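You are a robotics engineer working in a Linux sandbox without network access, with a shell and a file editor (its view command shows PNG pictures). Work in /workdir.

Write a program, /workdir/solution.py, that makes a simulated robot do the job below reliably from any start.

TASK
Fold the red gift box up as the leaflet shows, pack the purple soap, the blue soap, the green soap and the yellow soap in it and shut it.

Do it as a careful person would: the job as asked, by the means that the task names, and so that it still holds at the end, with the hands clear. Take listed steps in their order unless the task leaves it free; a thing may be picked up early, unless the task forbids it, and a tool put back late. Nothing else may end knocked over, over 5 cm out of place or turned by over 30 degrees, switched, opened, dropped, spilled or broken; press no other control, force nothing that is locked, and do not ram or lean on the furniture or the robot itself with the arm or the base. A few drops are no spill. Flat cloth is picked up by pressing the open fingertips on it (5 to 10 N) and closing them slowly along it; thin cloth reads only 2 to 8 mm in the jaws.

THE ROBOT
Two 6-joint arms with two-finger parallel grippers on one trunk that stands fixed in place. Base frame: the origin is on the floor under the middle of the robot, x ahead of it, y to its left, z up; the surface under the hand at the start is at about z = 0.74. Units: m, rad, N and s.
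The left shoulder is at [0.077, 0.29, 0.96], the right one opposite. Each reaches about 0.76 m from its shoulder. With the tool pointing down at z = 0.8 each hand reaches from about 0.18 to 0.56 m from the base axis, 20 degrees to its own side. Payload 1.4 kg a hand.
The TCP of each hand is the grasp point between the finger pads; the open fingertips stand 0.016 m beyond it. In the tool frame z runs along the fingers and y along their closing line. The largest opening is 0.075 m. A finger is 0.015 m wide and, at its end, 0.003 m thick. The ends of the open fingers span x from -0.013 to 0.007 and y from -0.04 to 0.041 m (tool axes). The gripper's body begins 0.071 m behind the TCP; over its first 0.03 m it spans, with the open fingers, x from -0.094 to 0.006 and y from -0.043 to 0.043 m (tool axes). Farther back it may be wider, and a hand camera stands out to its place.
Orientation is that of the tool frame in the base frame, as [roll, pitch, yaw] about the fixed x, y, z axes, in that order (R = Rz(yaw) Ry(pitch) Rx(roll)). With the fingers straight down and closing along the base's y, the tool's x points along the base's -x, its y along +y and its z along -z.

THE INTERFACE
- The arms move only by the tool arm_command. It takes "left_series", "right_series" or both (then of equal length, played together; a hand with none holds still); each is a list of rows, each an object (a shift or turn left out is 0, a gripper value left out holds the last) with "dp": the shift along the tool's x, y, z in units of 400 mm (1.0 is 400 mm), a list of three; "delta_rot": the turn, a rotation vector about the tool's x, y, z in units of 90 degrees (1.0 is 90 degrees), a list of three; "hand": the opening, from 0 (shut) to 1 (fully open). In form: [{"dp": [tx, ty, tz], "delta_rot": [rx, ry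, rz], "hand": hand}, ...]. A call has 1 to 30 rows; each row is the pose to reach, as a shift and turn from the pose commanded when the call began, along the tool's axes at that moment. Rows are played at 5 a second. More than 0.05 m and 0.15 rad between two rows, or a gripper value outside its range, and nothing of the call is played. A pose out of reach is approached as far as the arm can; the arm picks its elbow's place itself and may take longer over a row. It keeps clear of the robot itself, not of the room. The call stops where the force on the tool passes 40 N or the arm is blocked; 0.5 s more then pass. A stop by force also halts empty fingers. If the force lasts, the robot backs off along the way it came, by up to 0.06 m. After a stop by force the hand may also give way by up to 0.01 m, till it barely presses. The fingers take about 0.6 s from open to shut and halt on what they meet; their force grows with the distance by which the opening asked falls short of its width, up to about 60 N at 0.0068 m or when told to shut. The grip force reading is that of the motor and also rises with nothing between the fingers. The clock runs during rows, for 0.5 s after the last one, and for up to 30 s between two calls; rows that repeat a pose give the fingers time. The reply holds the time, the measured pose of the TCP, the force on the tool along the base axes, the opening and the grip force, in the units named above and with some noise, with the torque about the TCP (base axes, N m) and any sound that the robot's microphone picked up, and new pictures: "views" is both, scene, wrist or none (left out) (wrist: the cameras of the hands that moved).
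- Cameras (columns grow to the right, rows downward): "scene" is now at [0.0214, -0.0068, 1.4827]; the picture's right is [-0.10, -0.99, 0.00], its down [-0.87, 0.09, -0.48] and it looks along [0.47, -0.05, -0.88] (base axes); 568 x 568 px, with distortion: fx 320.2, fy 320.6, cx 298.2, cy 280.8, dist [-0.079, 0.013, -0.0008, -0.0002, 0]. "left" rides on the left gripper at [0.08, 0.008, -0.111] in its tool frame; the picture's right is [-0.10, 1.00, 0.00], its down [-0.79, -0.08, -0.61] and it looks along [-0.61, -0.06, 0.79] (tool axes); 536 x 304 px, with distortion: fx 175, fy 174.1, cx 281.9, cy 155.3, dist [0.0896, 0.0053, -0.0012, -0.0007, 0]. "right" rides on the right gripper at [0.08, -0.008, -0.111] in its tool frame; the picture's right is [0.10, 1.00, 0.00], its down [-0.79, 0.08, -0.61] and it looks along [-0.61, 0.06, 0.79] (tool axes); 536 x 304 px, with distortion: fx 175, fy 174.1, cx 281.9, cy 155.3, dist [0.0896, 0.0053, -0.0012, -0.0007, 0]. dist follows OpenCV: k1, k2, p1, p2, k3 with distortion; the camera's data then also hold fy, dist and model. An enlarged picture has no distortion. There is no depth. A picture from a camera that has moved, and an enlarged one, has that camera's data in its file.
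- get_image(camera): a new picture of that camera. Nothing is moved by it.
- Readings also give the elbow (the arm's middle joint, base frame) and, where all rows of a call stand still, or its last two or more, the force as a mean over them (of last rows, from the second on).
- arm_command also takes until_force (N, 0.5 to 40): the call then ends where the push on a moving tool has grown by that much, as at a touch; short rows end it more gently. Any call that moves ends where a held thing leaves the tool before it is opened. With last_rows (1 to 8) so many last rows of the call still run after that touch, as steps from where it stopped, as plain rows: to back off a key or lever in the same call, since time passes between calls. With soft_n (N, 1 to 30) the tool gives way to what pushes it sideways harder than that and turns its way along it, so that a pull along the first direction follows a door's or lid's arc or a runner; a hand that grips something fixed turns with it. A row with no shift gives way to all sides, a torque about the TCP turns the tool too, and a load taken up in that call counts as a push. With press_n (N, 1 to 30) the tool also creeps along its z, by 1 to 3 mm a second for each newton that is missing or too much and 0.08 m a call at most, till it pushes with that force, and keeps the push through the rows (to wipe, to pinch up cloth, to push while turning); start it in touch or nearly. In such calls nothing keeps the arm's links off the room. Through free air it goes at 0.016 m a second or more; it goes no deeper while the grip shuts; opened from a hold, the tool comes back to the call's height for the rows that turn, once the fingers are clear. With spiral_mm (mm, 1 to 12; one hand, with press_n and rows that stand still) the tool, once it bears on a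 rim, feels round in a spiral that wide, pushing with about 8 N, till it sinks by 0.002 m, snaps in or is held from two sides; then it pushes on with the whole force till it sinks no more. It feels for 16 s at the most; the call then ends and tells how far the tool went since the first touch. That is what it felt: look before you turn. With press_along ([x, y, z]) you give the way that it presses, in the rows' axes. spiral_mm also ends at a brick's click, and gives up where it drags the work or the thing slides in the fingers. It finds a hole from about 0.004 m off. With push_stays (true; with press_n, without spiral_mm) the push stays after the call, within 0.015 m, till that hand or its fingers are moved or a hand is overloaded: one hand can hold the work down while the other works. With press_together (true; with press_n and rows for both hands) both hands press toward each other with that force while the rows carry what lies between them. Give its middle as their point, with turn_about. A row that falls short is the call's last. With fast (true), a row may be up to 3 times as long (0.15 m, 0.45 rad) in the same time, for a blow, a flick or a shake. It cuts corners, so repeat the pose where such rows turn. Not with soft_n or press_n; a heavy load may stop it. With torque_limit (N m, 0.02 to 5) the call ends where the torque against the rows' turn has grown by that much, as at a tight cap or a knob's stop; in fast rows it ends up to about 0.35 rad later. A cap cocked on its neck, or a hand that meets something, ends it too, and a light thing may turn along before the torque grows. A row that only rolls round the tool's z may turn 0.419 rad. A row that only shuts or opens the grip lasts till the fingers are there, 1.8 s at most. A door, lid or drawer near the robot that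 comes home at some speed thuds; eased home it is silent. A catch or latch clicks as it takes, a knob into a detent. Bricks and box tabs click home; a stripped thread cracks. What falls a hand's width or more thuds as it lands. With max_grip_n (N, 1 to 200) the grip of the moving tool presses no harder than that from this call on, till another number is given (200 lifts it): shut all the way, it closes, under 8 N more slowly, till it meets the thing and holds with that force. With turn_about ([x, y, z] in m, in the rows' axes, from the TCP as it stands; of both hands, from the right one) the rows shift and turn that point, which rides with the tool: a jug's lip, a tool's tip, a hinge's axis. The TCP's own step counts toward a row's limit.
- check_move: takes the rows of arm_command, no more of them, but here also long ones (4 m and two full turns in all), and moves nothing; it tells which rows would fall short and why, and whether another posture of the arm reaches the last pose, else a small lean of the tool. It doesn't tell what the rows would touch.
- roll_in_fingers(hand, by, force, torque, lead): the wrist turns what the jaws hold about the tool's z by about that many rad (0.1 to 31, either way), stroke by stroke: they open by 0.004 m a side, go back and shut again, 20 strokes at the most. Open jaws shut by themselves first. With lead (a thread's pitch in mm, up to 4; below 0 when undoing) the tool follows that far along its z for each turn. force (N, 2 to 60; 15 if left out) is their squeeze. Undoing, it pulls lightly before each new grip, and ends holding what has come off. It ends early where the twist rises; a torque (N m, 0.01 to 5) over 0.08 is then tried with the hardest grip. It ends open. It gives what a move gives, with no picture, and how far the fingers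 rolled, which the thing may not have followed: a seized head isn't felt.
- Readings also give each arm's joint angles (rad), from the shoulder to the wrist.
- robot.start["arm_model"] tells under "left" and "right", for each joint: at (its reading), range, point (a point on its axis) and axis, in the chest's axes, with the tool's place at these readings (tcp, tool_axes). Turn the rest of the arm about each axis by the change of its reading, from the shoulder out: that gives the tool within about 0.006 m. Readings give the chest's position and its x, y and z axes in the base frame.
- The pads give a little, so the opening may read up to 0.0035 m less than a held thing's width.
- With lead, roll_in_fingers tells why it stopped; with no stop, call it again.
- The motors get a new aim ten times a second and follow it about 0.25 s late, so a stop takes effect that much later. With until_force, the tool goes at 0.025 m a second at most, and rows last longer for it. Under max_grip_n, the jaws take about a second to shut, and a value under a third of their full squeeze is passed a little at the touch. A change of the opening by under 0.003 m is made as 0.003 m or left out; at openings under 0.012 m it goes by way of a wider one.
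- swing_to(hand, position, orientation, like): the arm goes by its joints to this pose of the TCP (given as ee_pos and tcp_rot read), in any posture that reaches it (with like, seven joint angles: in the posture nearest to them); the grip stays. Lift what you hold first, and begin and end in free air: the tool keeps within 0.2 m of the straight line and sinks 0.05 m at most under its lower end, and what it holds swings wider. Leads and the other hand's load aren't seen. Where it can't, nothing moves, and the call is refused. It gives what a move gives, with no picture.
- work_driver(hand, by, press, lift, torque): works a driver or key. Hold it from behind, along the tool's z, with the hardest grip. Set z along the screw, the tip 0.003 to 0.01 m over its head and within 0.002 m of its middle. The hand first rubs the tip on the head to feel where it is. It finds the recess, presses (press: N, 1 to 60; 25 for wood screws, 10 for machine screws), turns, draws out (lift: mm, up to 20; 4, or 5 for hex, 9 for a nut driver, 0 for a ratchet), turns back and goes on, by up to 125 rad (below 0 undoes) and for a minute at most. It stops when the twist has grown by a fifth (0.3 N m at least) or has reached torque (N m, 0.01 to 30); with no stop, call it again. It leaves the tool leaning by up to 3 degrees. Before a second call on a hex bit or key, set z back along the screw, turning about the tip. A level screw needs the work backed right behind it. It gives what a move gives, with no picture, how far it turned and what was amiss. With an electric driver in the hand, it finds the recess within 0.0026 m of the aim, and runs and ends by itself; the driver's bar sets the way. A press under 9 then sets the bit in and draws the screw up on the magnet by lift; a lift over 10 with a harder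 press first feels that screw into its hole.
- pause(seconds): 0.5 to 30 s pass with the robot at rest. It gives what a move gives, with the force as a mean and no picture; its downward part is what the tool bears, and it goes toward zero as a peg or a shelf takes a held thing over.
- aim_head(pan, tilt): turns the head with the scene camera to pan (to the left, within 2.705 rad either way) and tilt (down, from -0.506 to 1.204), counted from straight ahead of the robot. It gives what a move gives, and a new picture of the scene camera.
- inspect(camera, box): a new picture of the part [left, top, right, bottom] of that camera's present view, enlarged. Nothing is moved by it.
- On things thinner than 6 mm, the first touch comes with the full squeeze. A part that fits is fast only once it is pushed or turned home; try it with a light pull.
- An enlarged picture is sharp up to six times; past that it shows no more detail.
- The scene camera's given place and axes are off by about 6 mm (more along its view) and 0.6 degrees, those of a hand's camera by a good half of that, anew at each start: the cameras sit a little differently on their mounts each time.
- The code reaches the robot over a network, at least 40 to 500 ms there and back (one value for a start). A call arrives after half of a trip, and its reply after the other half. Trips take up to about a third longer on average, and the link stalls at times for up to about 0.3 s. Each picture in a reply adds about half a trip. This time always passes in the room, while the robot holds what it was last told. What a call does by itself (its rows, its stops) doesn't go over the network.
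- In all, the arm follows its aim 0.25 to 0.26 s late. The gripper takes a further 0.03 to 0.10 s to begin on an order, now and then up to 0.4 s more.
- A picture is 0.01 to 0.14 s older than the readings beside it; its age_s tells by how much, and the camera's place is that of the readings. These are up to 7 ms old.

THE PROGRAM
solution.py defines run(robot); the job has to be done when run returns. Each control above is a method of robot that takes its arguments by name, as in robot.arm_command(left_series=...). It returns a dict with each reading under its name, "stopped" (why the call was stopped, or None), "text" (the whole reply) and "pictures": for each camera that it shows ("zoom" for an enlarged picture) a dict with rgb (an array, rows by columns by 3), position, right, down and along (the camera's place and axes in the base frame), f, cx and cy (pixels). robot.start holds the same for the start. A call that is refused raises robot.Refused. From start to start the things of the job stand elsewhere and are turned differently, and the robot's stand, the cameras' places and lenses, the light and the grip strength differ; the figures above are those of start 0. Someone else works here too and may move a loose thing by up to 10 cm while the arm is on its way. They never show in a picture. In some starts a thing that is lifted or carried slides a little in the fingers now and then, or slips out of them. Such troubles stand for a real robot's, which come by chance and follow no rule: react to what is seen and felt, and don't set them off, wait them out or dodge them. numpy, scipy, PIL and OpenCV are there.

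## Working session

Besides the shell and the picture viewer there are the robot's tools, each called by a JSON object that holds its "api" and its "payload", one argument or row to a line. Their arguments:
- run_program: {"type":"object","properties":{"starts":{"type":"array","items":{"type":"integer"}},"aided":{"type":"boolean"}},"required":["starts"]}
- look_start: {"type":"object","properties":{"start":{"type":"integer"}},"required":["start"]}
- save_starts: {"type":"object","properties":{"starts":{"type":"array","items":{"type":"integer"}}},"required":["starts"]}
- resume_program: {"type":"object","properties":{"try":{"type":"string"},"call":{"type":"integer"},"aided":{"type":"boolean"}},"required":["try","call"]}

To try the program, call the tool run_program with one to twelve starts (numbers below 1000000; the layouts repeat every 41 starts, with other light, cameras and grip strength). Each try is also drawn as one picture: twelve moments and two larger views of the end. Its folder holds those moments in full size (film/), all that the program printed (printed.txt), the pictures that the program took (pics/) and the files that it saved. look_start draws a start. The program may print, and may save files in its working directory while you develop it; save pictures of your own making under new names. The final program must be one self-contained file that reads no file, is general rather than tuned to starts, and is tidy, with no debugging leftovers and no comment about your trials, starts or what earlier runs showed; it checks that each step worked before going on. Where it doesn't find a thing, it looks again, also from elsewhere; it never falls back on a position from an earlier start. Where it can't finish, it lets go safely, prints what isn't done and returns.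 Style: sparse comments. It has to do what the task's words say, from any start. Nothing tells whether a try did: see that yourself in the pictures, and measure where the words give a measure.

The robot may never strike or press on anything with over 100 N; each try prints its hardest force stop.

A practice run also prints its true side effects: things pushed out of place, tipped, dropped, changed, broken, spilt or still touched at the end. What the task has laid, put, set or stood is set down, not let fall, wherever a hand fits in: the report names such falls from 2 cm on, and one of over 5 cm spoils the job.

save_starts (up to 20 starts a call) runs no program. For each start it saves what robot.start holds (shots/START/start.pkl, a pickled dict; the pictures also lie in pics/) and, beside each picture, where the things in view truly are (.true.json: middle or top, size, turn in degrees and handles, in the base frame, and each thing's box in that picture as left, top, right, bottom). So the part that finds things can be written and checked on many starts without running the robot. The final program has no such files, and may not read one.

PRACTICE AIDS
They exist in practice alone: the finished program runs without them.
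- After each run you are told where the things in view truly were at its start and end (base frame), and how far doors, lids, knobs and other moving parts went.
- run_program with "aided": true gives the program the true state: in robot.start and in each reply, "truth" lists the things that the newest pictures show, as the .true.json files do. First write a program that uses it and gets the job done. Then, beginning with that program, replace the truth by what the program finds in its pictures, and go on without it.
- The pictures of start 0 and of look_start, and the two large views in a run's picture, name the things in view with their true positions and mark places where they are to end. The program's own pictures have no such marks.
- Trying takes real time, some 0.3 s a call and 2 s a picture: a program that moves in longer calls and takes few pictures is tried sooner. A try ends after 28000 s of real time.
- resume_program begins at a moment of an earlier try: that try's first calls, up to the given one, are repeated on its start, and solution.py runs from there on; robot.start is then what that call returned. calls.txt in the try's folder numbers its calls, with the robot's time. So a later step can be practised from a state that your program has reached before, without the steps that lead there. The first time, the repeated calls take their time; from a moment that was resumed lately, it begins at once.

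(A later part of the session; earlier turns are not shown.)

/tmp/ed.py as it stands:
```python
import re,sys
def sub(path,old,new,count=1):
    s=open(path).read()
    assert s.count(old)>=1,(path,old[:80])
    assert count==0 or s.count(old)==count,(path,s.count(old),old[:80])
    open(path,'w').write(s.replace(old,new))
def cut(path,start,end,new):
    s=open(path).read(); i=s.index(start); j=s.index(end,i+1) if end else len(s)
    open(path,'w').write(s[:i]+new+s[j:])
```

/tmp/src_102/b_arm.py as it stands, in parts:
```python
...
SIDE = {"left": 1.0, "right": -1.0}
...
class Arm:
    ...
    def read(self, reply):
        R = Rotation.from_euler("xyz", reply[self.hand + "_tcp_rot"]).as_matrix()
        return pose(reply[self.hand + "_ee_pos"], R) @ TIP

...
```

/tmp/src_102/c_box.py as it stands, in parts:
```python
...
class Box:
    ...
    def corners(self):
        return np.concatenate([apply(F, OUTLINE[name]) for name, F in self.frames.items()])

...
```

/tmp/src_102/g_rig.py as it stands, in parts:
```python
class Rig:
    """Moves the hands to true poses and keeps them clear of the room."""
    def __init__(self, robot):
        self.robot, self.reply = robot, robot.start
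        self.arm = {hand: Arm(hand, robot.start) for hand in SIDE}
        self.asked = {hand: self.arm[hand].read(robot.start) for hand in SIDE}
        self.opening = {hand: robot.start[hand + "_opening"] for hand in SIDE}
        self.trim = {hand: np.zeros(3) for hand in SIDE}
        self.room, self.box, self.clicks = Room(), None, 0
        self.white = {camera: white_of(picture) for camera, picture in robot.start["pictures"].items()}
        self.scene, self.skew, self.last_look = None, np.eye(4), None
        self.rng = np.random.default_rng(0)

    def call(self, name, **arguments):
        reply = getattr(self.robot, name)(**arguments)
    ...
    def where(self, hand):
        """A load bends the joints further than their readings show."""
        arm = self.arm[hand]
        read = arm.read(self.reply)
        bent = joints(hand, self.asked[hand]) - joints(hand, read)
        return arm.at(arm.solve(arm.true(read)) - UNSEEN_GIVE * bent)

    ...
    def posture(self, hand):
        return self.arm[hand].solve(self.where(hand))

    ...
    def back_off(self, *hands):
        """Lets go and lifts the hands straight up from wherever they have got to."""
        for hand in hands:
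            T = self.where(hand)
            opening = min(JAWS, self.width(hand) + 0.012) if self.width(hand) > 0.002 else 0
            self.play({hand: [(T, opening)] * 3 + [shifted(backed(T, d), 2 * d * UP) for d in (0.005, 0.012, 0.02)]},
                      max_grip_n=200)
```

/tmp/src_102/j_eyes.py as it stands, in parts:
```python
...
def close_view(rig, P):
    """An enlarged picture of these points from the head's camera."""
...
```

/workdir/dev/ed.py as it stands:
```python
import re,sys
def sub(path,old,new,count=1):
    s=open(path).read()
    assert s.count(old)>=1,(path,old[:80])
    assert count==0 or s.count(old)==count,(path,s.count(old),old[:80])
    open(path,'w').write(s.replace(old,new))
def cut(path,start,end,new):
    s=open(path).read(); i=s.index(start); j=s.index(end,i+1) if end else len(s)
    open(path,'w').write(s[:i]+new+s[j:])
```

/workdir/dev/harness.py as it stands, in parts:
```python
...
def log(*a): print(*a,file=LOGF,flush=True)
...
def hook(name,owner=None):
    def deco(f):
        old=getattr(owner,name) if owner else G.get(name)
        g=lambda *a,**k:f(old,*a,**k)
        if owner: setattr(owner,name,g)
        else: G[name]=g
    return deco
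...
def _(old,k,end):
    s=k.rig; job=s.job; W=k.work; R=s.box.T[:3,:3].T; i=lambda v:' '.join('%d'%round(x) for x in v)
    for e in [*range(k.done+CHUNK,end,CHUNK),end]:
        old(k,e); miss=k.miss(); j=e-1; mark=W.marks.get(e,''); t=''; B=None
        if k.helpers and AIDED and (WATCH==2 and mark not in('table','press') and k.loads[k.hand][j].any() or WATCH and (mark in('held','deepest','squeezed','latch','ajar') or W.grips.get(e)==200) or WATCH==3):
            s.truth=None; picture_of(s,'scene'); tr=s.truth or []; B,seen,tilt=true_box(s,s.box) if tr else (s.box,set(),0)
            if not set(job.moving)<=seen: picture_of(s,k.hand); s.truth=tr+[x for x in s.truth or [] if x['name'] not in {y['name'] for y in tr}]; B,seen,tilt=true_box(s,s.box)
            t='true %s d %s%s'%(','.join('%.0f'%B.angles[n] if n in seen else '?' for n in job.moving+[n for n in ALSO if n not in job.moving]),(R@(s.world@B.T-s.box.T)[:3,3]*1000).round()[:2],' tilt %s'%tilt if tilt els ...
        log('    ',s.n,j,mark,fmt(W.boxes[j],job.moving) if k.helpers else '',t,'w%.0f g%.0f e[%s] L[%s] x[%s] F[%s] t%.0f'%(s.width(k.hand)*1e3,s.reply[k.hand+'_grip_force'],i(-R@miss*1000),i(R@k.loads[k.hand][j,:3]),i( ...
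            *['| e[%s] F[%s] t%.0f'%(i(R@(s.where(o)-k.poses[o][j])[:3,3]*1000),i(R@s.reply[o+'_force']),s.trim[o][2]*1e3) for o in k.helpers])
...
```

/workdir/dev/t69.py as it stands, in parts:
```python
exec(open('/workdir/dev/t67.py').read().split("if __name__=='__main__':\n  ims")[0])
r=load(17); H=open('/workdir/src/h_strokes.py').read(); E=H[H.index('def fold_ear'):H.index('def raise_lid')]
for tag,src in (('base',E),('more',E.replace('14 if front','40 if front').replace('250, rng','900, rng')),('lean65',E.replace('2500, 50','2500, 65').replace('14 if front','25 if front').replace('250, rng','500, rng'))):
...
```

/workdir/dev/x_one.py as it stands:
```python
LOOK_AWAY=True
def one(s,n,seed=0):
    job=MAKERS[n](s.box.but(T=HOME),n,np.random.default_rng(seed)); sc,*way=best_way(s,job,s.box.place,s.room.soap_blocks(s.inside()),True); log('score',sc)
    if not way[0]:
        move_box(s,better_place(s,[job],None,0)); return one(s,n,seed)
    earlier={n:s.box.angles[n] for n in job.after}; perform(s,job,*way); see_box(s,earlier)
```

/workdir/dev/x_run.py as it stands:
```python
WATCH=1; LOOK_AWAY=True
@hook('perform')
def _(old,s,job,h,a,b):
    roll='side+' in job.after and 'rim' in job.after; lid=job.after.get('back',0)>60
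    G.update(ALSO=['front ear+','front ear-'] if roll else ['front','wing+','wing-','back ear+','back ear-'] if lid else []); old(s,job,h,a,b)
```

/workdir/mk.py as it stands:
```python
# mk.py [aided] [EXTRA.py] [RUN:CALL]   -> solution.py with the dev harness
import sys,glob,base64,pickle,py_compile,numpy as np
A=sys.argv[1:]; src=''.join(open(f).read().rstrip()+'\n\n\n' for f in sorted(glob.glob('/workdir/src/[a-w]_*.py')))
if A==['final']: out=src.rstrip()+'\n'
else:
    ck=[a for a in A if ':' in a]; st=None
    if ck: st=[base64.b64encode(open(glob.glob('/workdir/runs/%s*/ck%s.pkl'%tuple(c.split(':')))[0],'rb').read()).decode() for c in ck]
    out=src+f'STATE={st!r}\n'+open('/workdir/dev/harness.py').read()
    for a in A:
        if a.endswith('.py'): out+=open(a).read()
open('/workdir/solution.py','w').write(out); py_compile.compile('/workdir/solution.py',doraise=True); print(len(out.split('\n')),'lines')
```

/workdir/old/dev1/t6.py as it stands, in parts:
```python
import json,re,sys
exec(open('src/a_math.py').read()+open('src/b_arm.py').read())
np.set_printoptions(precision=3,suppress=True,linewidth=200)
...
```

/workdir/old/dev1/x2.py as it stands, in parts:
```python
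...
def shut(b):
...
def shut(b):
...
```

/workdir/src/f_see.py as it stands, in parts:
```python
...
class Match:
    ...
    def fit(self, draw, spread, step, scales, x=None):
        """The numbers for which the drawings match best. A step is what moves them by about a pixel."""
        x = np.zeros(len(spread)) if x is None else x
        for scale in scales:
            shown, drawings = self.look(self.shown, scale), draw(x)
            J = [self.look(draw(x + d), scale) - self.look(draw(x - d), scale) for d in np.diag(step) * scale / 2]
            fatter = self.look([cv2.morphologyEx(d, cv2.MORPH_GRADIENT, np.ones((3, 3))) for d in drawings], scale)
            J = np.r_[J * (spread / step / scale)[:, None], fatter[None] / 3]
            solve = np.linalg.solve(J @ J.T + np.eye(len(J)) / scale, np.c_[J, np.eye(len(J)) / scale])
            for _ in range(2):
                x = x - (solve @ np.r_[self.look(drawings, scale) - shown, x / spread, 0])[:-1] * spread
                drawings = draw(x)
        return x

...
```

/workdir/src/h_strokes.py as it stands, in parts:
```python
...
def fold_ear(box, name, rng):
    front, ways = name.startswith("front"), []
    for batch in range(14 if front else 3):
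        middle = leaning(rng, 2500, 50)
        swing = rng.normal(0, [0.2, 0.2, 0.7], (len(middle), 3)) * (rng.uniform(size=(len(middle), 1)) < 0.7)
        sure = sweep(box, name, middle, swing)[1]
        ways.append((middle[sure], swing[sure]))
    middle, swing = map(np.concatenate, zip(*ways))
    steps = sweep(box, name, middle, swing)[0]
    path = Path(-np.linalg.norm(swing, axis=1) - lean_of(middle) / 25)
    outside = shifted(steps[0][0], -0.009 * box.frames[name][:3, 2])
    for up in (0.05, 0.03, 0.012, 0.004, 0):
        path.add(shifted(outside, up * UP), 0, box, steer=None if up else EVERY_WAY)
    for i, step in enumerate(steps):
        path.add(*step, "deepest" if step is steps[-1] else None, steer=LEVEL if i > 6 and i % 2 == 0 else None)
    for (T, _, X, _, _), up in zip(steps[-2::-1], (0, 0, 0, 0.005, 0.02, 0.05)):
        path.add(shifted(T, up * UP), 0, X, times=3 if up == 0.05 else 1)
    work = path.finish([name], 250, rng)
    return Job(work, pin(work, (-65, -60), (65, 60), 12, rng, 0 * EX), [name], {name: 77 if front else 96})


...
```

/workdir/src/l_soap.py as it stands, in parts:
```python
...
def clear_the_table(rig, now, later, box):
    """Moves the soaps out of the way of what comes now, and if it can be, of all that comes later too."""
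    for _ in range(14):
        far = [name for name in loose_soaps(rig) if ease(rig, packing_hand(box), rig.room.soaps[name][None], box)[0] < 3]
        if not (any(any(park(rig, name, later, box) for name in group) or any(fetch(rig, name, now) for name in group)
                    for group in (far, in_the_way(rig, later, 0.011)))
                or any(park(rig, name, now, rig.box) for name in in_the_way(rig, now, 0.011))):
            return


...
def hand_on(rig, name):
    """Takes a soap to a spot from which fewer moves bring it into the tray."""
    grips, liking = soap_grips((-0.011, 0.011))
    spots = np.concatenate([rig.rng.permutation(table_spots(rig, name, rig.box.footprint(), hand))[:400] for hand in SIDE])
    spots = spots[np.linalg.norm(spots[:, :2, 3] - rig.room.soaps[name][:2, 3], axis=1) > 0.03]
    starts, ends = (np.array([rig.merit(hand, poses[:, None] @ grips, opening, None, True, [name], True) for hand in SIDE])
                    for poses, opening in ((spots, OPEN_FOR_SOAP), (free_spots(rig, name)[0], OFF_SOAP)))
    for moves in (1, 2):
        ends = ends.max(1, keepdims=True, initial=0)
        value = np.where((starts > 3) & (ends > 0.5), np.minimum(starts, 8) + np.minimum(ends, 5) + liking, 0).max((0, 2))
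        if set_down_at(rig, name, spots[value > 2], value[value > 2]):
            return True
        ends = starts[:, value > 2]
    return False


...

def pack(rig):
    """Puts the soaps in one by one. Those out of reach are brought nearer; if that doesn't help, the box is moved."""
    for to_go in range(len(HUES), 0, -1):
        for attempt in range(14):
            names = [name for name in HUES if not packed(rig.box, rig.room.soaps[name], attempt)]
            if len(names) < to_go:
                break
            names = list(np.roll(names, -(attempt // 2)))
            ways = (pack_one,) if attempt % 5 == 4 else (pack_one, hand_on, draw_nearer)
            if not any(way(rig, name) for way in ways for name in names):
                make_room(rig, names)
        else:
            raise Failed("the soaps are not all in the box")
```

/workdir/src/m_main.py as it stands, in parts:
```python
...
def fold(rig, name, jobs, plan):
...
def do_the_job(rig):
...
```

```bash
cd /workdir && python - <<'EOF'
exec(open('/workdir/dev/ed.py').read())
sub('dev/harness.py',"        old(k,e); miss=k.miss(); j=e-1;","""        try: old(k,e)
        except Stopped:
            log('     STOP',s.n,k.done,e,*['%s e[%s] L[%s] F[%s] q%s'%(o,i(R@(s.where(o)-k.poses[o][k.done-1])[:3,3]*1000),k.loads[o][k.done-1,:3].tolist(),i(R@s.reply[o+'_force']),s.posture(o).round(2)) for o in k.poses]); raise
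        miss=k.miss(); j=e-1;""")
open('dev/x_a.py','w').write(open('dev/x_run.py').read()+open('dev/x_one.py').read()+'''
@hook('back_off',Rig)
def _(old,s,*h):
    cv2.imwrite('stop_scene.png',close_view(s,s.box.corners()).rgb[:,:,::-1])
    old(s,*h)
MAIN=lambda s:one(s,'shut')
''')
EOF
python mk.py dev/x_a.py 102_start159:836
```

```text
2882 lines
```

{"api": "resume_program", "payload": {
  "try": "102_start159",
  "call": 836,
  "aided": true
}}

```text
start 159: the program ran to its end; ended at 1745 s after 3 calls; force stops 6, the hardest at 41 N; side effects: none; picture: runs/103_start159/film.png
truly, at the start (base frame, m): red gift box middle [0.313, -0.113, 0.741], turned 115.0 degrees; soap middle [0.537, 0.048, 0.75], turned 27.0 degrees; red gift box inside top [0.311, -0.114, 0.743], turned 115.0 degrees; soap middle [0.709, -0.02, 0.75], turned 118.0 degrees; soap middle [0.575, -0.055, 0.75], turned 155.0 degrees; soap middle [0.654, 0.115, 0.75], turned 18.0 degrees; red gift box left side middle [0.361, -0.218, 0.741], turned to 0.0 degrees (shut 90.0, open 0.0); red gift box left front ear middle [0.463, -0.17, 0.741], turned to -0.0 degrees (shut 90.0, open 0.0); red gift box front wall middle [0.413, -0.066, 0.741], turned to -0.0 degrees (shut 90.0, open 0.0); gift box leaflet middle [0.467, -0.361, 0.875], turned -135.0 degrees; red gift box wall top middle [0.438, -0.055, 0.741], turned to -0.0 degrees (shut 90.0, open 0.0); red gift box left back ear middle [0.261, -0.264, 0.741], turned to 0.0 degrees (shut 90.0, open 0.0); red gift box back wall middle [0.212, -0.16, 0.741], turned to -0.0 degrees (shut 90.0, open 0.0); red gift box inner wall middle [0.462, -0.043, 0.741], turned to -0.0 degrees (shut 90.0, open 0.0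); red gift box right front ear middle [0.366, 0.039, 0.741], turned to -0.0 degrees (shut 90.0, open 0.0); red gift box right side middle [0.264, -0.008, 0.741], turned to 0.0 degrees (shut 90.0, open 0.0)
truly, at the end (base frame, m): red gift box middle [0.518, 0.165, 0.741], turned 158.0 degrees; soap middle [0.468, 0.139, 0.753], turned -21.0 degrees; red gift box inside top [0.517, 0.164, 0.743], turned 158.0 degrees; soap middle [0.568, 0.175, 0.753], turned 165.0 degrees; soap middle [0.491, 0.205, 0.753], turned 159.0 degrees; soap middle [0.543, 0.114, 0.753], turned -22.0 degrees; red gift box wall top middle [0.548, 0.243, 0.79], turned to 78.2 degrees (shut 90.0, open 0.0); red gift box front wall middle [0.549, 0.246, 0.766], turned to 89.5 degrees (shut 90.0, open 0.0); red gift box inner wall middle [0.547, 0.239, 0.767], turned to 100.7 degrees (shut 90.0, open 0.0); red gift box lid middle [0.454, 0.005, 0.828], turned to 41.1 degrees (shut 90.0, open 0.0); red gift box right front ear middle [0.49, 0.266, 0.766], turned to 89.8 degrees (shut 90.0, open 0.0); red gift box left front ear middle [0.606, 0.22, 0.765], turned to 89.6 degrees (shut 90.0, open 0.0); red gift box right lid wing middle [0.382, 0.049, 0.84], turned to 101.1 degrees (shut 90.0, open 0.0); red gift box back wall middle [0.477, 0.063, 0.749], turned to 19.3 degrees (shut 90.0, open 0.0); red gift box left lid wing middle [0.54, -0.013, 0.84], turned to 92.8 degrees (shut 90.0, open 0.0); red gift box lid flap middle [0.443, -0.023, 0.916], turned to 59.7 degrees (shut 90.0, open 0.0)
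truly, parts that move: red gift box left side turns from 90 (shut) to 0 (open) degrees: 0 at the start, 0 to 159.8 on the way, 91.6 at the end; red gift box left front ear turns from 90 (shut) to 0 (open) degrees: -0 at the start, -70.2 to 166.3 on the way, 89.6 at the end; red gift box front wall turns from 90 (shut) to 0 (open) degrees: -0 at the start, -0.2 to 91.4 on the way, 89.5 at the end; red gift box wall top turns from 90 (shut) to 0 (open) degrees: -0 at the start, -0 to 89.6 on the way, 78.2 at the end; red gift box left back ear turns from 90 (shut) to 0 (open) degrees: 0 at the start, -74.4 to 172 on the way, 91 at the end; red gift box back wall turns from 90 (shut) to 0 (open) degrees: -0 at the start, -1.2 to 56.3 on the way, 19.3 at the end; red gift box inner wall turns from 90 (shut) to 0 (open) degrees: -0 at the start, -0.1 to 122.2 on the way, 100.7 at the end; red gift box right front ear turns from 90 (shut) to 0 (open) degrees: -0 at the start, -77.7 to 158.8 on the way, 89.8 at the end
shutR ERROR _
    s.job=job; old(s,job,h,a,b); s.job=None
               ~~~^^^^^^^^^^^^^
  File "solution.py", line 2060, in perform
    if box_still_there(rig):
       ~~~~~~~~~~~~~~~^^^^^
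  File "solution.py", line 2702, in <lambda>
    g=lambda *a,**k:f(old,*a,**k)
                    ~^^^^^^^^^^^^
  File "solution.py", line 2770, in _
    r=old(s)
  File "solution.py", line 2702, in <lambda>
    g=lambda *a,**k:f(old,*a,**k)
                    ~^^^^^^^^^^^^
  File "solution.py", line 2740, in _
    try: return old(s,*a)
                ~~~^^^^^^
  File "solution.py", line 1840, in box_still_there
    framed, red = rig.last_look
    ^^^^^^^^^^^
TypeError: cannot unpack non-iterable NoneType object
 | n=838 clock=1741 t=3448
```

```bash
cd /workdir && sed -i "s/^MAIN=lambda s:one(s,'shut')/MAIN=lambda s:(see_box(s),one(s,'shut'))/" dev/x_a.py && python mk.py dev/x_a.py 102_start159:836
```

```text
2882 lines
```

```bash
cd /workdir && export OMP_NUM_THREADS=1 OPENBLAS_NUM_THREADS=1; (timeout 170 python dev/dry.py 0 > /tmp/d0.txt 2>&1 &) ; (timeout 170 python dev/dry.py 3 > /tmp/d1.txt 2>&1 &); python mk.py final; python - <<'EOF'
import ast,re,collections
s=open('/workdir/solution.py').read(); t=ast.parse(s)
used=collections.Counter(n.id for n in ast.walk(t) if isinstance(n,ast.Name) and isinstance(n.ctx,ast.Load))+collections.Counter(n.attr for n in ast.walk(t) if isinstance(n,ast.Attribute) and isinstance(n.ctx,ast.Load))
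for n in ast.walk(t):
    if isinstance(n,(ast.FunctionDef,ast.ClassDef)) and not used[n.name] and not n.name.startswith('__'): print('unused def',n.name)
    if isinstance(n,(ast.Import,ast.ImportFrom)):
        for a in n.names:
            if not used[(a.asname or a.name).split('.')[0]]: print('unused import',a.name)
    if isinstance(n,ast.Attribute) and isinstance(n.ctx,ast.Store) and not used[n.attr]: print('unused attr',n.attr)
    if isinstance(n,ast.FunctionDef):
        loc={m.id for m in ast.walk(n) if isinstance(m,ast.Name) and isinstance(m.ctx,ast.Load)}
        for v in {m.id for m in ast.walk(n) if isinstance(m,ast.Name) and isinstance(m.ctx,ast.Store)}|{a.arg for a in n.args.args}:
            if v not in loc and v not in('_','self'): print('unused local',n.name,v)
for n in t.body:
    if isinstance(n,ast.Assign):
        for m in ast.walk(n.targets[0]):
            if isinstance(m,ast.Name) and not used[m.id]: print('unused const',m.id)
print(max(map(len,s.split('\n'))), sum(len(l)>130 for l in s.split('\n')))
EOF
head -14 solution.py; grep -n "^ *# " solution.py | cut -c1-170
```

```text
2688 lines
unused local raise_front name
unused local roll_front name
unused local fold_ear batch
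unused local raise_lid name
unused local raise_back name
unused local shut_lid name
unused local hand_on moves
unused def run
139 9
import contextlib
import copy
import itertools
import re
from functools import cached_property

import cv2
import numpy as np
from scipy.optimize import approx_fprime, least_squares
from scipy.spatial import cKDTree
from scipy.spatial.transform import Rotation

MM, DEG = 0.001, np.pi / 180
EX, EY, UP = np.eye(3)
97:# A hand's pose is that of the point between its fingertips.
108:# Spheres (x, y, z, radius) that fill a finger and the rest of the hand.
250:# The blank in mm: x to its right side, y to the lid. Each panel has a parent, the middle of its crease,
251:# the way from there to its free edge, and an outline.
746:        # Unless it is latched, the rolled wall springs well back.
773:    # The rim is too narrow for its own angle to show.
847:    # The red card tints the shaded sides of the other soaps, and specks on its cut edges may look yellow.
866:    # Beyond the patch, labels and other soap colours may or may not belong to it.
990:            # A panel that leaves the fingers ends the call, too.
1072:# Strokes are laid out for a box at HOME, each for many ways of holding the hand at once.
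1367:# Three angles, how far from its crease the inner wall is touched, the opening and the push.
1385:        # Rolled before, the wall is stood up by the outer finger.
1594:    # A crease that has been bent before gives sooner.
1664:    # A tightly folded arm reads its force badly.
1812:    # The table stands in a corner of the room; its right end may be out of sight.
1895:    # The picture doesn't tell how far off the hand is along the line of sight.
```

```bash
cd /workdir && cat > /tmp/e7.py <<'EOF'
exec(open('/workdir/dev/ed.py').read())
sub('src/a_math.py','import contextlib\n','''"""Folds the red gift box, packs the four soaps in it and shuts it.

The cameras fit a model of the card and of the soaps to their pictures. Each fold is a stroke of one hand while the
other holds the card; of many ways to hold the hands, the planner takes one that is in reach and clear, and moves the
soaps or the box first if there is none. After each stroke the box is looked at, and the stroke is repeated if needed.
"""
import contextlib
''')
sub('src/h_strokes.py','for batch in range(14','for _ in range(14')
sub('src/l_soap.py','for moves in (1, 2):','for _ in range(2):')
sub('src/g_rig.py','''        self.rng = np.random.default_rng(0)
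''','''        self.rng = np.random.default_rng(0)
        self.to_do = ["folding the box", "packing the soaps", "shutting the box"]
''')
cut('src/m_main.py','''    pack(rig)
''',None,'''    rig.to_do.remove("folding the box")
    pack(rig)
    rig.to_do.remove("packing the soaps")
    fold(rig, "shut", jobs, plan)


def run(robot):
    rig = Rig(robot)
    try:
        do_the_job(rig)
        print("The box is folded, packed and shut.")
    except (Failed, robot.Refused, ValueError) as trouble:
        print(f"Not done: {', '.join(rig.to_do)} ({trouble}).")
        with contextlib.suppress(robot.Refused):
            rig.back_off(*SIDE)
''')
EOF
python /tmp/e7.py; sleep 45; cat /tmp/d0.txt /tmp/d1.txt | cut -c1-400; pgrep -f dry.py | wc -l; grep -n "AIDED\|s.truth" dev/harness.py | grep -v "if s.truth\|s.truth or" | cut -c1-160
```

```text
4
24:    if 'truth' in r and r.get('pictures'): s.truth=r['truth']
27:    T={t['name'][13:] or 'box':t for t in s.truth if t['name'].startswith('red')}; A={NAMES[k]:v['now'] for k,v in T.items() if k in NAMES}; P=prior.T
34:def true_soaps(s): return [pose(t['centre'],turn([0,0,t['yaw']*DEG])) for t in s.truth if t['name']=='soap']
37:    OBS.append(dict(tag=tag,n=s.n,pic={**{k:v for k,v in pic.items() if k!='rgb'},'png':cv2.imencode('.png',pic['rgb'][:,:,::-1])[1].tobytes()},truth=s.truth
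115:        if k.helpers and AIDED and (WATCH==2 and mark not in('table','press') and k.loads[k.hand][j].any() or WATCH and (mark in('held','deepest','squeezed'
151:    if AIDED: picture_of(s,'scene'); log('     true',fmt(true_box(s,s.box)[0],['front','rim','inner']))
164:    G['AIDED']='truth' in robot.start; s=Rig(robot)
```

```bash
cd /workdir && for i in $(seq 24); do pgrep -f "python dev/dry.py" >/dev/null || break; sleep 5; done; cat /tmp/d0.txt /tmp/d1.txt | cut -c1-400; python mk.py dev/x_run.py; cp -r src /tmp/src_104
```

```text
0 p3L p2L p1L drag[145,45] s s f T f T f f b b T w w f l b PK0L PK1L PK2L PK3R shut OK | 311 59s
2880 lines
```

```bash
cd /workdir && export OMP_NUM_THREADS=1 OPENBLAS_NUM_THREADS=1; nohup nice -n 19 timeout 3000 python dev/dry.py 3 34 6 14 17 22 4 10 11 13 15 18 19 > /tmp/dryB.txt 2>&1 &
echo started
```

```text
started
```

{"api": "run_program", "payload": {
  "starts": [205,206,207,208,210,212,213,214,217,221,230,234]
}}

```text
start 205: the program ran to its end; ended at 1663 s after 737 calls; force stops 1, the hardest at 40 N; side effects: gift box lid is still touched; picture: runs/104_start205/film.png
truly, at the start (base frame, m): red gift box middle [0.401, -0.169, 0.741], turned 145.0 degrees; soap middle [0.552, 0.159, 0.75], turned -144.0 degrees; red gift box inside top [0.4, -0.17, 0.743], turned 145.0 degrees; soap middle [0.399, 0.144, 0.75], turned 167.0 degrees; soap middle [0.341, 0.048, 0.75], turned -33.0 degrees; soap middle [0.546, 0.067, 0.75], turned -100.0 degrees; red gift box right side middle [0.307, -0.102, 0.741], turned to 0.0 degrees (shut 90.0, open 0.0); red gift box right back ear middle [0.243, -0.192, 0.741], turned to 0.0 degrees (shut 90.0, open 0.0); red gift box back wall middle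 [0.337, -0.259, 0.741], turned to -0.0 degrees (shut 90.0, open 0.0); red gift box right front ear middle [0.372, -0.01, 0.741], turned to -0.0 degrees (shut 90.0, open 0.0); red gift box front wall middle [0.466, -0.079, 0.741], turned to -0.0 degrees (shut 90.0, open 0.0); red gift box right lid wing middle [0.188, -0.287, 0.741], turned to 0.0 degrees (shut 90.0, open 0.0); red gift box wall top middle [0.481, -0.056, 0.741], turned to -0.0 degrees (shut 90.0, open 0.0); red gift box lid middle [0.276, -0.345, 0.741], turned to 0.0 degrees (shut 90.0, open 0.0); red gift box left side middle [0.496, -0.236, 0.741], turned to 0.0 degrees (shut 90.0, open 0.0); red gift box inner wall middle [0.497, -0.035, 0.741], turned to -0.0 degrees (shut 90.0, open 0.0)
truly, at the end (base frame, m): red gift box middle [0.518, 0.077, 0.741], turned 142.0 degrees; soap middle [0.466, 0.069, 0.753], turned 143.0 degrees; red gift box inside top [0.517, 0.076, 0.743], turned 142.0 degrees; soap middle [0.532, 0.019, 0.753], turned 146.0 degrees; soap middle [0.508, 0.122, 0.753], turned -38.0 degrees; soap middle [0.573, 0.071, 0.753], turned -38.0 degrees; red gift box lid middle [0.481, 0.029, 0.856], turned to 51.6 degrees (shut 90.0, open 0.0); red gift box wall top middle [0.569, 0.143, 0.79], turned to 82.3 degrees (shut 90.0, open 0.0); red gift box front wall middle [0.571, 0.146, 0.766], turned to 89.4 degrees (shut 90.0, open 0.0); red gift box inner wall middle [0.567, 0.14, 0.767], turned to 96.7 degrees (shut 90.0, open 0.0); red gift box right front ear middle [0.519, 0.181, 0.766], turned to 89.6 degrees (shut 90.0, open 0.0); red gift box left lid wing middle [0.56, -0.011, 0.849], turned to 89.2 degrees (shut 90.0, open 0.0); red gift box lid flap middle [0.518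, 0.077, 0.919], turned to 78.8 degrees (shut 90.0, open 0.0); red gift box right lid wing middle [0.422, 0.097, 0.849], turned to 87.0 degrees (shut 90.0, open 0.0); red gift box back wall middle [0.46, 0.002, 0.764], turned to 69.7 degrees (shut 90.0, open 0.0); red gift box left back ear middle [0.521, -0.026, 0.766], turned to 98.1 degrees (shut 90.0, open 0.0)
truly, parts that move: red gift box right side turns from 90 (shut) to 0 (open) degrees: 0 at the start, 0 to 161 on the way, 88.9 at the end; red gift box right back ear turns from 90 (shut) to 0 (open) degrees: 0 at the start, -78.1 to 172 on the way, 112.1 at the end; red gift box back wall turns from 90 (shut) to 0 (open) degrees: -0 at the start, -1.4 to 91.4 on the way, 69.7 at the end; red gift box right front ear turns from 90 (shut) to 0 (open) degrees: -0 at the start, -78.1 to 143.3 on the way, 89.6 at the end; red gift box front wall turns from 90 (shut) to 0 (open) degrees: -0 at the start, -0.2 to 90.8 on the way, 89.4 at the end; red gift box right lid wing turns from 90 (shut) to 0 (open) degrees: 0 at the start, -0.1 to 172 on the way, 87 at the end; red gift box wall top turns from 90 (shut) to 0 (open) degrees: -0 at the start, -0 to 90.3 on the way, 82.3 at the end; red gift box lid turns from 90 (shut) to 0 (open) degrees: 0 at the start, -0.3 to 93.2 on the way, 51.6 at the end
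cal9 cal9 plan pkL(4) pkL(3) pkL(4) dra side+L=85 tow side-R=84 fe+L=72 tow plan pkL(10) pkL(6) tow fe-L=79 tow frontL=40,6,14 rollL prs !284:slip prs !299:slip prs !309:slip !315:slip prs prs !326:stop prs !333:slip=50,50,65 rollL=50,50,65 rollL=50,48,64 rollL prs !396:click, click=89,85,93 be+R=89 be-R=98 tow wing+L=92 wing-R=89 flapR=61 lidR=25,0 plan pkL(6) backR=16,37 backR=27,42 PKL(6) PKL(4) PKL(7) PKL(6) shutR=48,47,62 shutR=39,38,65 shutR=51,48,65 shutR=43,44,76 tow shutR=50,50,77 shutR=51,50,78 shutR=50,51,78 tow shutR=51,50,77 tow shutR FAILED there is no clear way for the right hand | n=736 clock=1656 t=3915

start 206: the program ran to its end; ended at 1184 s after 595 calls; force stops 1, the hardest at 40 N; side effects: none; picture: runs/104_start206/film.png
truly, at the start (base frame, m): red gift box middle [0.352, -0.116, 0.741], turned 126.0 degrees; soap middle [0.656, 0.167, 0.75], turned -65.0 degrees; red gift box inside top [0.35, -0.117, 0.743], turned 126.0 degrees; soap middle [0.594, -0.001, 0.75], turned 103.0 degrees; soap middle [0.475, 0.075, 0.75], turned 126.0 degrees; soap middle [0.55, 0.132, 0.75], turned 176.0 degrees; red gift box back wall middle [0.262, -0.181, 0.741], turned to -0.0 degrees (shut 90.0, open 0.0); red gift box right back ear middle [0.194, -0.088, 0.741], turned to 0.0 degrees (shut 90.0, open 0.0); red gift box right side middle [0.283, -0.023, 0.741], turned to 0.0 degrees (shut 90.0, open 0.0); red gift box left back ear middle [0.331, -0.274, 0.741], turned to 0.0 degrees (shut 90.0, open 0.0); red gift box left side middle [0.42, -0.209, 0.741], turned to 0.0 degrees (shut 90.0, open 0.0); red gift box lid middle [0.177, -0.244, 0.741], turned to 0.0 degrees (shut 90.0, open 0.0); red gift box front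 wall middle [0.441, -0.05, 0.741], turned to -0.0 degrees (shut 90.0, open 0.0); red gift box right lid wing middle [0.112, -0.16, 0.741], turned to 0.0 degrees (shut 90.0, open 0.0); gift box leaflet middle [0.478, -0.348, 0.875], turned -135.0 degrees; red gift box left lid wing middle [0.237, -0.331, 0.741], turned to 0.0 degrees (shut 90.0, open 0.0)
truly, at the end (base frame, m): red gift box middle [0.491, 0.12, 0.741], turned 148.0 degrees; soap middle [0.474, 0.162, 0.753], turned 146.0 degrees; gift box leaflet middle [0.478, -0.348, 0.875], turned -135.0 degrees; red gift box right side middle [0.413, 0.168, 0.766], turned to 89.6 degrees (shut 90.0, open 0.0); red gift box right lid wing middle [0.414, 0.162, 0.768], turned to 88.8 degrees (shut 90.0, open 0.0)
truly, parts that move: red gift box back wall turns from 90 (shut) to 0 (open) degrees: -0 at the start, -0.3 to 87.6 on the way, 87.6 at the end; red gift box right back ear turns from 90 (shut) to 0 (open) degrees: 0 at the start, -74.5 to 172 on the way, 87.9 at the end; red gift box right side turns from 90 (shut) to 0 (open) degrees: 0 at the start, 0 to 159.9 on the way, 89.6 at the end; red gift box left back ear turns from 90 (shut) to 0 (open) degrees: 0 at the start, -36.4 to 172 on the way, 88.3 at the end; red gift box left side turns from 90 (shut) to 0 (open) degrees: 0 at the start, 0 to 149.9 on the way, 89.6 at the end; red gift box lid turns from 90 (shut) to 0 (open) degrees: 0 at the start, -0.3 to 94.6 on the way, 94.6 at the end; red gift box front wall turns from 90 (shut) to 0 (open) degrees: -0 at the start, -0.2 to 90.7 on the way, 89.4 at the end; red gift box right lid wing turns from 90 (shut) to 0 (open) degrees: 0 at the start, 0 to 172 on the way, 88.8 at the end
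cal9 cal10 plan pkL(8) pkL(8) pkL(3) pkL(5) side+L=84 tow side-R=80 fe+L=85 tow fe-R=80 tow frontL=35,7,16 tow rollL !261:slip !264:slip prs prs !277:click, click=90,83,92 tow be+R=88 be-R=89 wing+L=18 wing+L=91 wing-R=90 flapR=15 flapR=58 lidR !455:stop=16,1 plan pkL(1) lidR=27,0 backR=19,42 PKL(5) PKL(4) PKL(7) boxmoved !545:stop PKL(238) boxmoved !563:stop PKL(245) PKL(4) shutR=89,91,86 DONE | n=594 clock=1179 t=2912

start 207: the program ran to its end; ended at 1126 s after 497 calls; force stops 0; side effects: none; picture: runs/104_start207/film.png
truly, at the start (base frame, m): red gift box middle [0.364, -0.026, 0.741], turned 133.0 degrees; soap middle [0.656, 0.247, 0.75], turned 21.0 degrees; red gift box inside top [0.363, -0.027, 0.743], turned 133.0 degrees; soap middle [0.522, 0.199, 0.75], turned -76.0 degrees; soap middle [0.697, 0.113, 0.75], turned -1.0 degrees; soap middle [0.617, -0.026, 0.75], turned 98.0 degrees; red gift box back wall middle [0.283, -0.101, 0.741], turned to -0.0 degrees (shut 90.0, open 0.0); red gift box right front ear middle [0.368, 0.135, 0.741], turned to -0.0 degrees (shut 90.0, open 0.0); red gift box left back ear middle [0.362, -0.185, 0.741], turned to 0.0 degrees (shut 90.0, open 0.0); red gift box left side middle [0.443, -0.111, 0.741], turned to 0.0 degrees (shut 90.0, open 0.0); red gift box right back ear middle [0.205, -0.016, 0.741], turned to 0.0 degrees (shut 90.0, open 0.0); red gift box right side middle [0.286, 0.059, 0.741], turned to 0.0 degrees (shut 90.0, open 0.0); red gift box lid middle [0.206, -0.173, 0.741], turned to 0.0 degrees (shut 90.0, open 0.0); red gift box front wall middle [0.446, 0.05, 0.741], turned to -0.0 degrees (shut 90.0, open 0.0); red gift box left lid wing middle [0.275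, -0.252, 0.741], turned to 0.0 degrees (shut 90.0, open 0.0); red gift box wall top middle [0.466, 0.068, 0.741], turned to -0.0 degrees (shut 90.0, open 0.0)
truly, at the end (base frame, m): soap middle [0.454, 0.087, 0.753], turned 152.0 degrees; gift box leaflet middle [0.503, -0.326, 0.875], turned -135.0 degrees; red gift box right side middle [0.427, 0.14, 0.766], turned to 89.6 degrees (shut 90.0, open 0.0); red gift box right lid wing middle [0.429, 0.134, 0.768], turned to 90.1 degrees (shut 90.0, open 0.0); red gift box wall top middle [0.545, 0.178, 0.79], turned to 85.6 degrees (shut 90.0, open 0.0); red gift box front wall middle [0.547, 0.181, 0.766], turned to 89.4 degrees (shut 90.0, open 0.0); red gift box inner wall middle [0.544, 0.174, 0.766], turned to 93.5 degrees (shut 90.0, open 0.0); red gift box lid flap middle [0.542, 0.17, 0.764], turned to 85.1 degrees (shut 90.0, open 0.0); red gift box lid middle [0.508, 0.095, 0.786], turned to 94.6 degrees (shut 90.0, open 0.0); red gift box right back ear middle [0.417, 0.053, 0.766], turned to 89.6 degrees (shut 90.0, open 0.0); red gift box left front ear middle [0.602, 0.152, 0.766], turned to 89.6 degrees (shut 90.0, open 0.0); red gift box back wall middle [0.474, 0.022, 0.766], turned to 87.5 degrees (shut 90.0, open 0.0)
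truly, parts that move: red gift box back wall turns from 90 (shut) to 0 (open) degrees: -0 at the start, -0.3 to 88 on the way, 87.5 at the end; red gift box right front ear turns from 90 (shut) to 0 (open) degrees: -0 at the start, -61.3 to 156.6 on the way, 89.6 at the end; red gift box left back ear turns from 90 (shut) to 0 (open) degrees: 0 at the start, -74.3 to 172 on the way, 89.6 at the end; red gift box left side turns from 90 (shut) to 0 (open) degrees: 0 at the start, 0 to 160.2 on the way, 89.6 at the end; red gift box right back ear turns from 90 (shut) to 0 (open) degrees: 0 at the start, -67.1 to 172 on the way, 89.6 at the end; red gift box right side turns from 90 (shut) to 0 (open) degrees: 0 at the start, 0 to 157.5 on the way, 89.6 at the end; red gift box lid turns from 90 (shut) to 0 (open) degrees: 0 at the start, -0.2 to 94.6 on the way, 94.6 at the end; red gift box front wall turns from 90 (shut) to 0 (open) degrees: -0 at the start, -0.1 to 91.1 on the way, 89.4 at the end
cal10 cal8 plan pkL(5) pkL(10) pkL(5) side-R=85 tow side+L=84 fe+L=78 tow fe-R=76 tow frontL=41,3,8 tow tow rollL !245:slip !246:slip !247:slip !248:slip prs !257:click, click=90,78,88 tow be+R=88 be-R=90 wing-R=89 tow wing+L=64 wing+L=91 flapR=60 lidR=29,2 backR=21,47 PKL(6) PKL(12) PKL(2) PKL(6) shutR=87,92,86 DONE | n=496 clock=1121 t=2831

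start 208: the program ran to its end; ended at 1058 s after 482 calls; force stops 6, the hardest at 44 N; side effects: gift box front is still touched; gift box inner is still touched; picture: runs/104_start208/film.png
truly, at the start (base frame, m): red gift box middle [0.348, -0.137, 0.741], turned 138.0 degrees; soap middle [0.435, 0.138, 0.75], turned 17.0 degrees; red gift box inside top [0.347, -0.139, 0.743], turned 138.0 degrees; soap middle [0.589, 0.199, 0.75], turned -35.0 degrees; soap middle [0.651, -0.002, 0.75], turned 58.0 degrees; soap middle [0.754, 0.156, 0.75], turned -9.0 degrees; red gift box left side middle [0.434, -0.215, 0.741], turned to 0.0 degrees (shut 90.0, open 0.0); red gift box back wall middle [0.274, -0.219, 0.741], turned to -0.0 degrees (shut 90.0, open 0.0); gift box leaflet middle [0.503, -0.326, 0.875], turned -135.0 degrees; red gift box left back ear middle [0.359, -0.297, 0.741], turned to 0.0 degrees (shut 90.0, open 0.0); red gift box front wall middle [0.423, -0.055, 0.741], turned to -0.0 degrees (shut 90.0, open 0.0); red gift box right side middle [0.263, -0.06, 0.741], turned to 0.0 degrees (shut 90.0, open 0.0); red gift box right front ear middle [0.338, 0.024, 0.741], turned to -0.0 degrees (shut 90.0, open 0.0); red gift box left front ear middle [0.509, -0.132, 0.741], turned to -0.0 degrees (shut 90.0, open 0.0); red gift box wall top middle [0.441, -0.035, 0.741], turned to -0.0 degrees (shut 90.0, open 0.0); red gift box right back ear middle [0.189, -0.141, 0.741], turned to 0.0 degrees (shut 90.0, open 0.0)
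truly, at the end (base frame, m): soap middle [0.657, 0.205, 0.75], turned -11.0 degrees; soap middle [0.638, -0.019, 0.75], turned -4.0 degrees; soap middle [0.701, 0.271, 0.75], turned -3.0 degrees; red gift box right side middle [0.084, 0.491, 0.855], turned to 84.8 degrees (shut 90.0, open 0.0); gift box leaflet middle [0.503, -0.326, 0.875], turned -135.0 degrees; red gift box left back ear middle [0.113, 0.642, 0.687], turned to -29.3 degrees (shut 90.0, open 0.0)
truly, parts that move: red gift box left side turns from 90 (shut) to 0 (open) degrees: 0 at the start, 0 to 156.2 on the way, 83.1 at the end; red gift box back wall turns from 90 (shut) to 0 (open) degrees: -0 at the start, -1.9 to 14.6 on the way, -1 at the end; red gift box left back ear turns from 90 (shut) to 0 (open) degrees: 0 at the start, -60.6 to 0.4 on the way, -29.3 at the end; red gift box front wall turns from 90 (shut) to 0 (open) degrees: -0 at the start, -0.2 to 90.7 on the way, 19.9 at the end; red gift box right side turns from 90 (shut) to 0 (open) degrees: 0 at the start, 0 to 160 on the way, 84.8 at the end; red gift box right front ear turns from 90 (shut) to 0 (open) degrees: -0 at the start, -70.8 to 145.4 on the way, 75.2 at the end; red gift box left front ear turns from 90 (shut) to 0 (open) degrees: -0 at the start, -59.5 to 153 on the way, 82.7 at the end; red gift box wall top turns from 90 (shut) to 0 (open) degrees: -0 at the start, -0 to 70.3 on the way, 35.3 at the end
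cal9 cal10 plan pkL(8) pkL(3) pkR(9) pkL(9) dra side+L=3 side+L=86 tow side-R=84 tow fe+L=75 tow fe-R=79 tow frontL=39,6,15 tow rollL !300:slip prs prs prs prs !333:slip prs prs=54,48,63 rollL !367:stop=50,47,63 rollL !382:stop=51,47,63 rollL !397:stop=51,47,63 rollL !412:stop=51,46,62 rollL !427:stop=51,47,63 rollL=51,48,64 rollL !464:stop FAILED the box is not to be seen as it should stand | n=481 clock=1049 t=2758

start 210: the program ran to its end; ended at 1339 s after 562 calls; force stops 0; side effects: none; picture: runs/104_start210/film.png
truly, at the start (base frame, m): red gift box middle [0.352, -0.183, 0.741], turned 134.0 degrees; soap middle [0.482, 0.021, 0.75], turned 120.0 degrees; red gift box inside top [0.351, -0.185, 0.743], turned 134.0 degrees; soap middle [0.623, 0.136, 0.75], turned -1.0 degrees; soap middle [0.57, -0.072, 0.75], turned 142.0 degrees; soap middle [0.638, -0.167, 0.75], turned 55.0 degrees; red gift box right front ear middle [0.354, -0.022, 0.741], turned to -0.0 degrees (shut 90.0, open 0.0); red gift box back wall middle [0.272, -0.26, 0.741], turned to -0.0 degrees (shut 90.0, open 0.0); red gift box left side middle [0.432, -0.267, 0.741], turned to 0.0 degrees (shut 90.0, open 0.0); red gift box left back ear middle [0.352, -0.343, 0.741], turned to 0.0 degrees (shut 90.0, open 0.0); red gift box right side middle [0.272, -0.1, 0.741], turned to 0.0 degrees (shut 90.0, open 0.0); red gift box right back ear middle [0.193, -0.176, 0.741], turned to 0.0 degrees (shut 90.0, open 0.0); red gift box front wall middle [0.432, -0.107, 0.741], turned to -0.0 degrees (shut 90.0, open 0.0); red gift box lid middle [0.196, -0.333, 0.741], turned to 0.0 degrees (shut 90.0, open 0.0); red gift box wall top middle [0.452,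 -0.088, 0.741], turned to -0.0 degrees (shut 90.0, open 0.0); red gift box left front ear middle [0.513, -0.189, 0.741], turned to -0.0 degrees (shut 90.0, open 0.0)
truly, at the end (base frame, m): red gift box middle [0.514, -0.069, 0.741], turned 153.0 degrees; soap middle [0.537, -0.118, 0.753], turned 152.0 degrees; soap middle [0.492, -0.028, 0.753], turned -27.0 degrees; soap middle [0.555, -0.062, 0.753], turned 151.0 degrees; soap middle [0.461, -0.086, 0.753], turned -28.0 degrees; gift box leaflet middle [0.504, -0.476, 0.875], turned -134.0 degrees; red gift box right back ear middle [0.419, -0.115, 0.766], turned to 89.5 degrees (shut 90.0, open 0.0); red gift box back wall middle [0.475, -0.148, 0.766], turned to 88.0 degrees (shut 90.0, open 0.0); red gift box lid middle [0.511, -0.075, 0.786], turned to 94.3 degrees (shut 90.0, open 0.0); red gift box right lid wing middle [0.435, -0.034, 0.767], turned to 91.2 degrees (shut 90.0, open 0.0); red gift box right side middle [0.432, -0.028, 0.766], turned to 89.6 degrees (shut 90.0, open 0.0)
truly, parts that move: red gift box right front ear turns from 90 (shut) to 0 (open) degrees: -0 at the start, -76.1 to 154.3 on the way, 89.6 at the end; red gift box back wall turns from 90 (shut) to 0 (open) degrees: -0 at the start, -0.4 to 89.8 on the way, 88 at the end; red gift box left side turns from 90 (shut) to 0 (open) degrees: 0 at the start, -0.1 to 155.9 on the way, 89.2 at the end; red gift box left back ear turns from 90 (shut) to 0 (open) degrees: 0 at the start, -60.9 to 172 on the way, 90.5 at the end; red gift box right side turns from 90 (shut) to 0 (open) degrees: 0 at the start, 0 to 160.7 on the way, 89.6 at the end; red gift box right back ear turns from 90 (shut) to 0 (open) degrees: 0 at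 the start, -76 to 172 on the way, 89.5 at the end; red gift box front wall turns from 90 (shut) to 0 (open) degrees: -0 at the start, -0.2 to 91.1 on the way, 89.4 at the end; red gift box lid turns from 90 (shut) to 0 (open) degrees: 0 at the start, -0.1 to 94.3 on the way, 94.3 at the end
cal9 cal8 plan pkL(4) pkR(10) pkL(3) side-R=84 tow side+L=86 fe+R !166:reach=-38 fe+L=79 tow fe-R=77 tow tow frontL=39,7,16 rollL prs !260:slip !263:slip !272:click, click=91,85,94 be-R=99 be+R=90 tow wing+L=59 wing+L=92 wing-R=91 flapL=64 lidL=25,4 tow backR=15,45 backR=30,45 PKL(120) boxmoved !485:stop PKL(196) PKL(2) PKR(6) PKL(8) PKR(2) PKL(1) shutR=88,103,86 DONE | n=561 clock=1333 t=3140

start 212: the program ran to its end; ended at 1410 s after 554 calls; force stops 0; side effects: none; picture: runs/104_start212/film.png
truly, at the start (base frame, m): red gift box middle [0.281, -0.149, 0.741], turned 136.0 degrees; soap middle [0.432, 0.142, 0.75], turned -123.0 degrees; red gift box inside top [0.28, -0.15, 0.743], turned 136.0 degrees; soap middle [0.509, 0.212, 0.75], turned -6.0 degrees; soap middle [0.603, -0.012, 0.75], turned -2.0 degrees; soap middle [0.666, 0.146, 0.75], turned -89.0 degrees; red gift box left lid wing middle [0.203, -0.379, 0.741], turned to 0.0 degrees (shut 90.0, open 0.0); gift box leaflet middle [0.44, -0.32, 0.875], turned -136.0 degrees; red gift box left back ear middle [0.286, -0.308, 0.741], turned to 0.0 degrees (shut 90.0, open 0.0); red gift box lid middle [0.129, -0.303, 0.741], turned to 0.0 degrees (shut 90.0, open 0.0); red gift box back wall middle [0.203, -0.228, 0.741], turned to -0.0 degrees (shut 90.0, open 0.0); red gift box left side middle [0.363, -0.23, 0.741], turned to 0.0 degrees (shut 90.0, open 0.0); red gift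 box left front ear middle [0.442, -0.149, 0.741], turned to -0.0 degrees (shut 90.0, open 0.0); red gift box right side middle [0.198, -0.068, 0.741], turned to 0.0 degrees (shut 90.0, open 0.0)
truly, at the end (base frame, m): red gift box middle [0.514, 0.156, 0.741], turned 150.0 degrees; soap middle [0.566, 0.159, 0.753], turned -32.0 degrees; soap middle [0.461, 0.14, 0.753], turned -30.0 degrees; gift box leaflet middle [0.441, -0.321, 0.875], turned -136.0 degrees
truly, parts that move: red gift box left lid wing turns from 90 (shut) to 0 (open) degrees: 0 at the start, 0 to 172 on the way, 91.4 at the end; red gift box left back ear turns from 90 (shut) to 0 (open) degrees: 0 at the start, -74 to 172 on the way, 99.7 at the end; red gift box lid turns from 90 (shut) to 0 (open) degrees: 0 at the start, -0.2 to 94.2 on the way, 93.2 at the end; red gift box back wall turns from 90 (shut) to 0 (open) degrees: -0 at the start, -0.3 to 91.4 on the way, 89.1 at the end; red gift box left side turns from 90 (shut) to 0 (open) degrees: 0 at the start, 0 to 159.9 on the way, 89.2 at the end; red gift box left front ear turns from 90 (shut) to 0 (open) degrees: -0 at the start, -74 to 159.1 on the way, 89.6 at the end; red gift box right side turns from 90 (shut) to 0 (open) degrees: 0 at the start, -0.1 to 159.7 on the way, 89.6 at the end; red gift box right front ear turns from 90 (shut) to 0 (open) degrees: -0 at the start, -69.4 to 142.8 on the way, 89.6 at the end
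cal8 cal10 plan pkL(2) pkL(2) pkL(5) draw(81) pkL(3) dra dra dra side+L=88 tow plan pkL(5) side-R=87 fe+L=72 tow fe-R=83 tow frontL=40,6,14 tow rollL !302:slip prs !311:click, click=89,84,92 be-R=100 tow be+R=93 wing+L=93 wing-R=92 flapR=61 lidR=30,3 backR=23,44 PKL(4) PKL(4) PKL(6) PKL(2) tow shutR=48,50,58 shutR=50,51,60 shutR=88,102,86 DONE | n=553 clock=1404 t=3513

start 213: the program ran to its end; ended at 1228 s after 558 calls; force stops 0; side effects: none; picture: runs/104_start213/film.png
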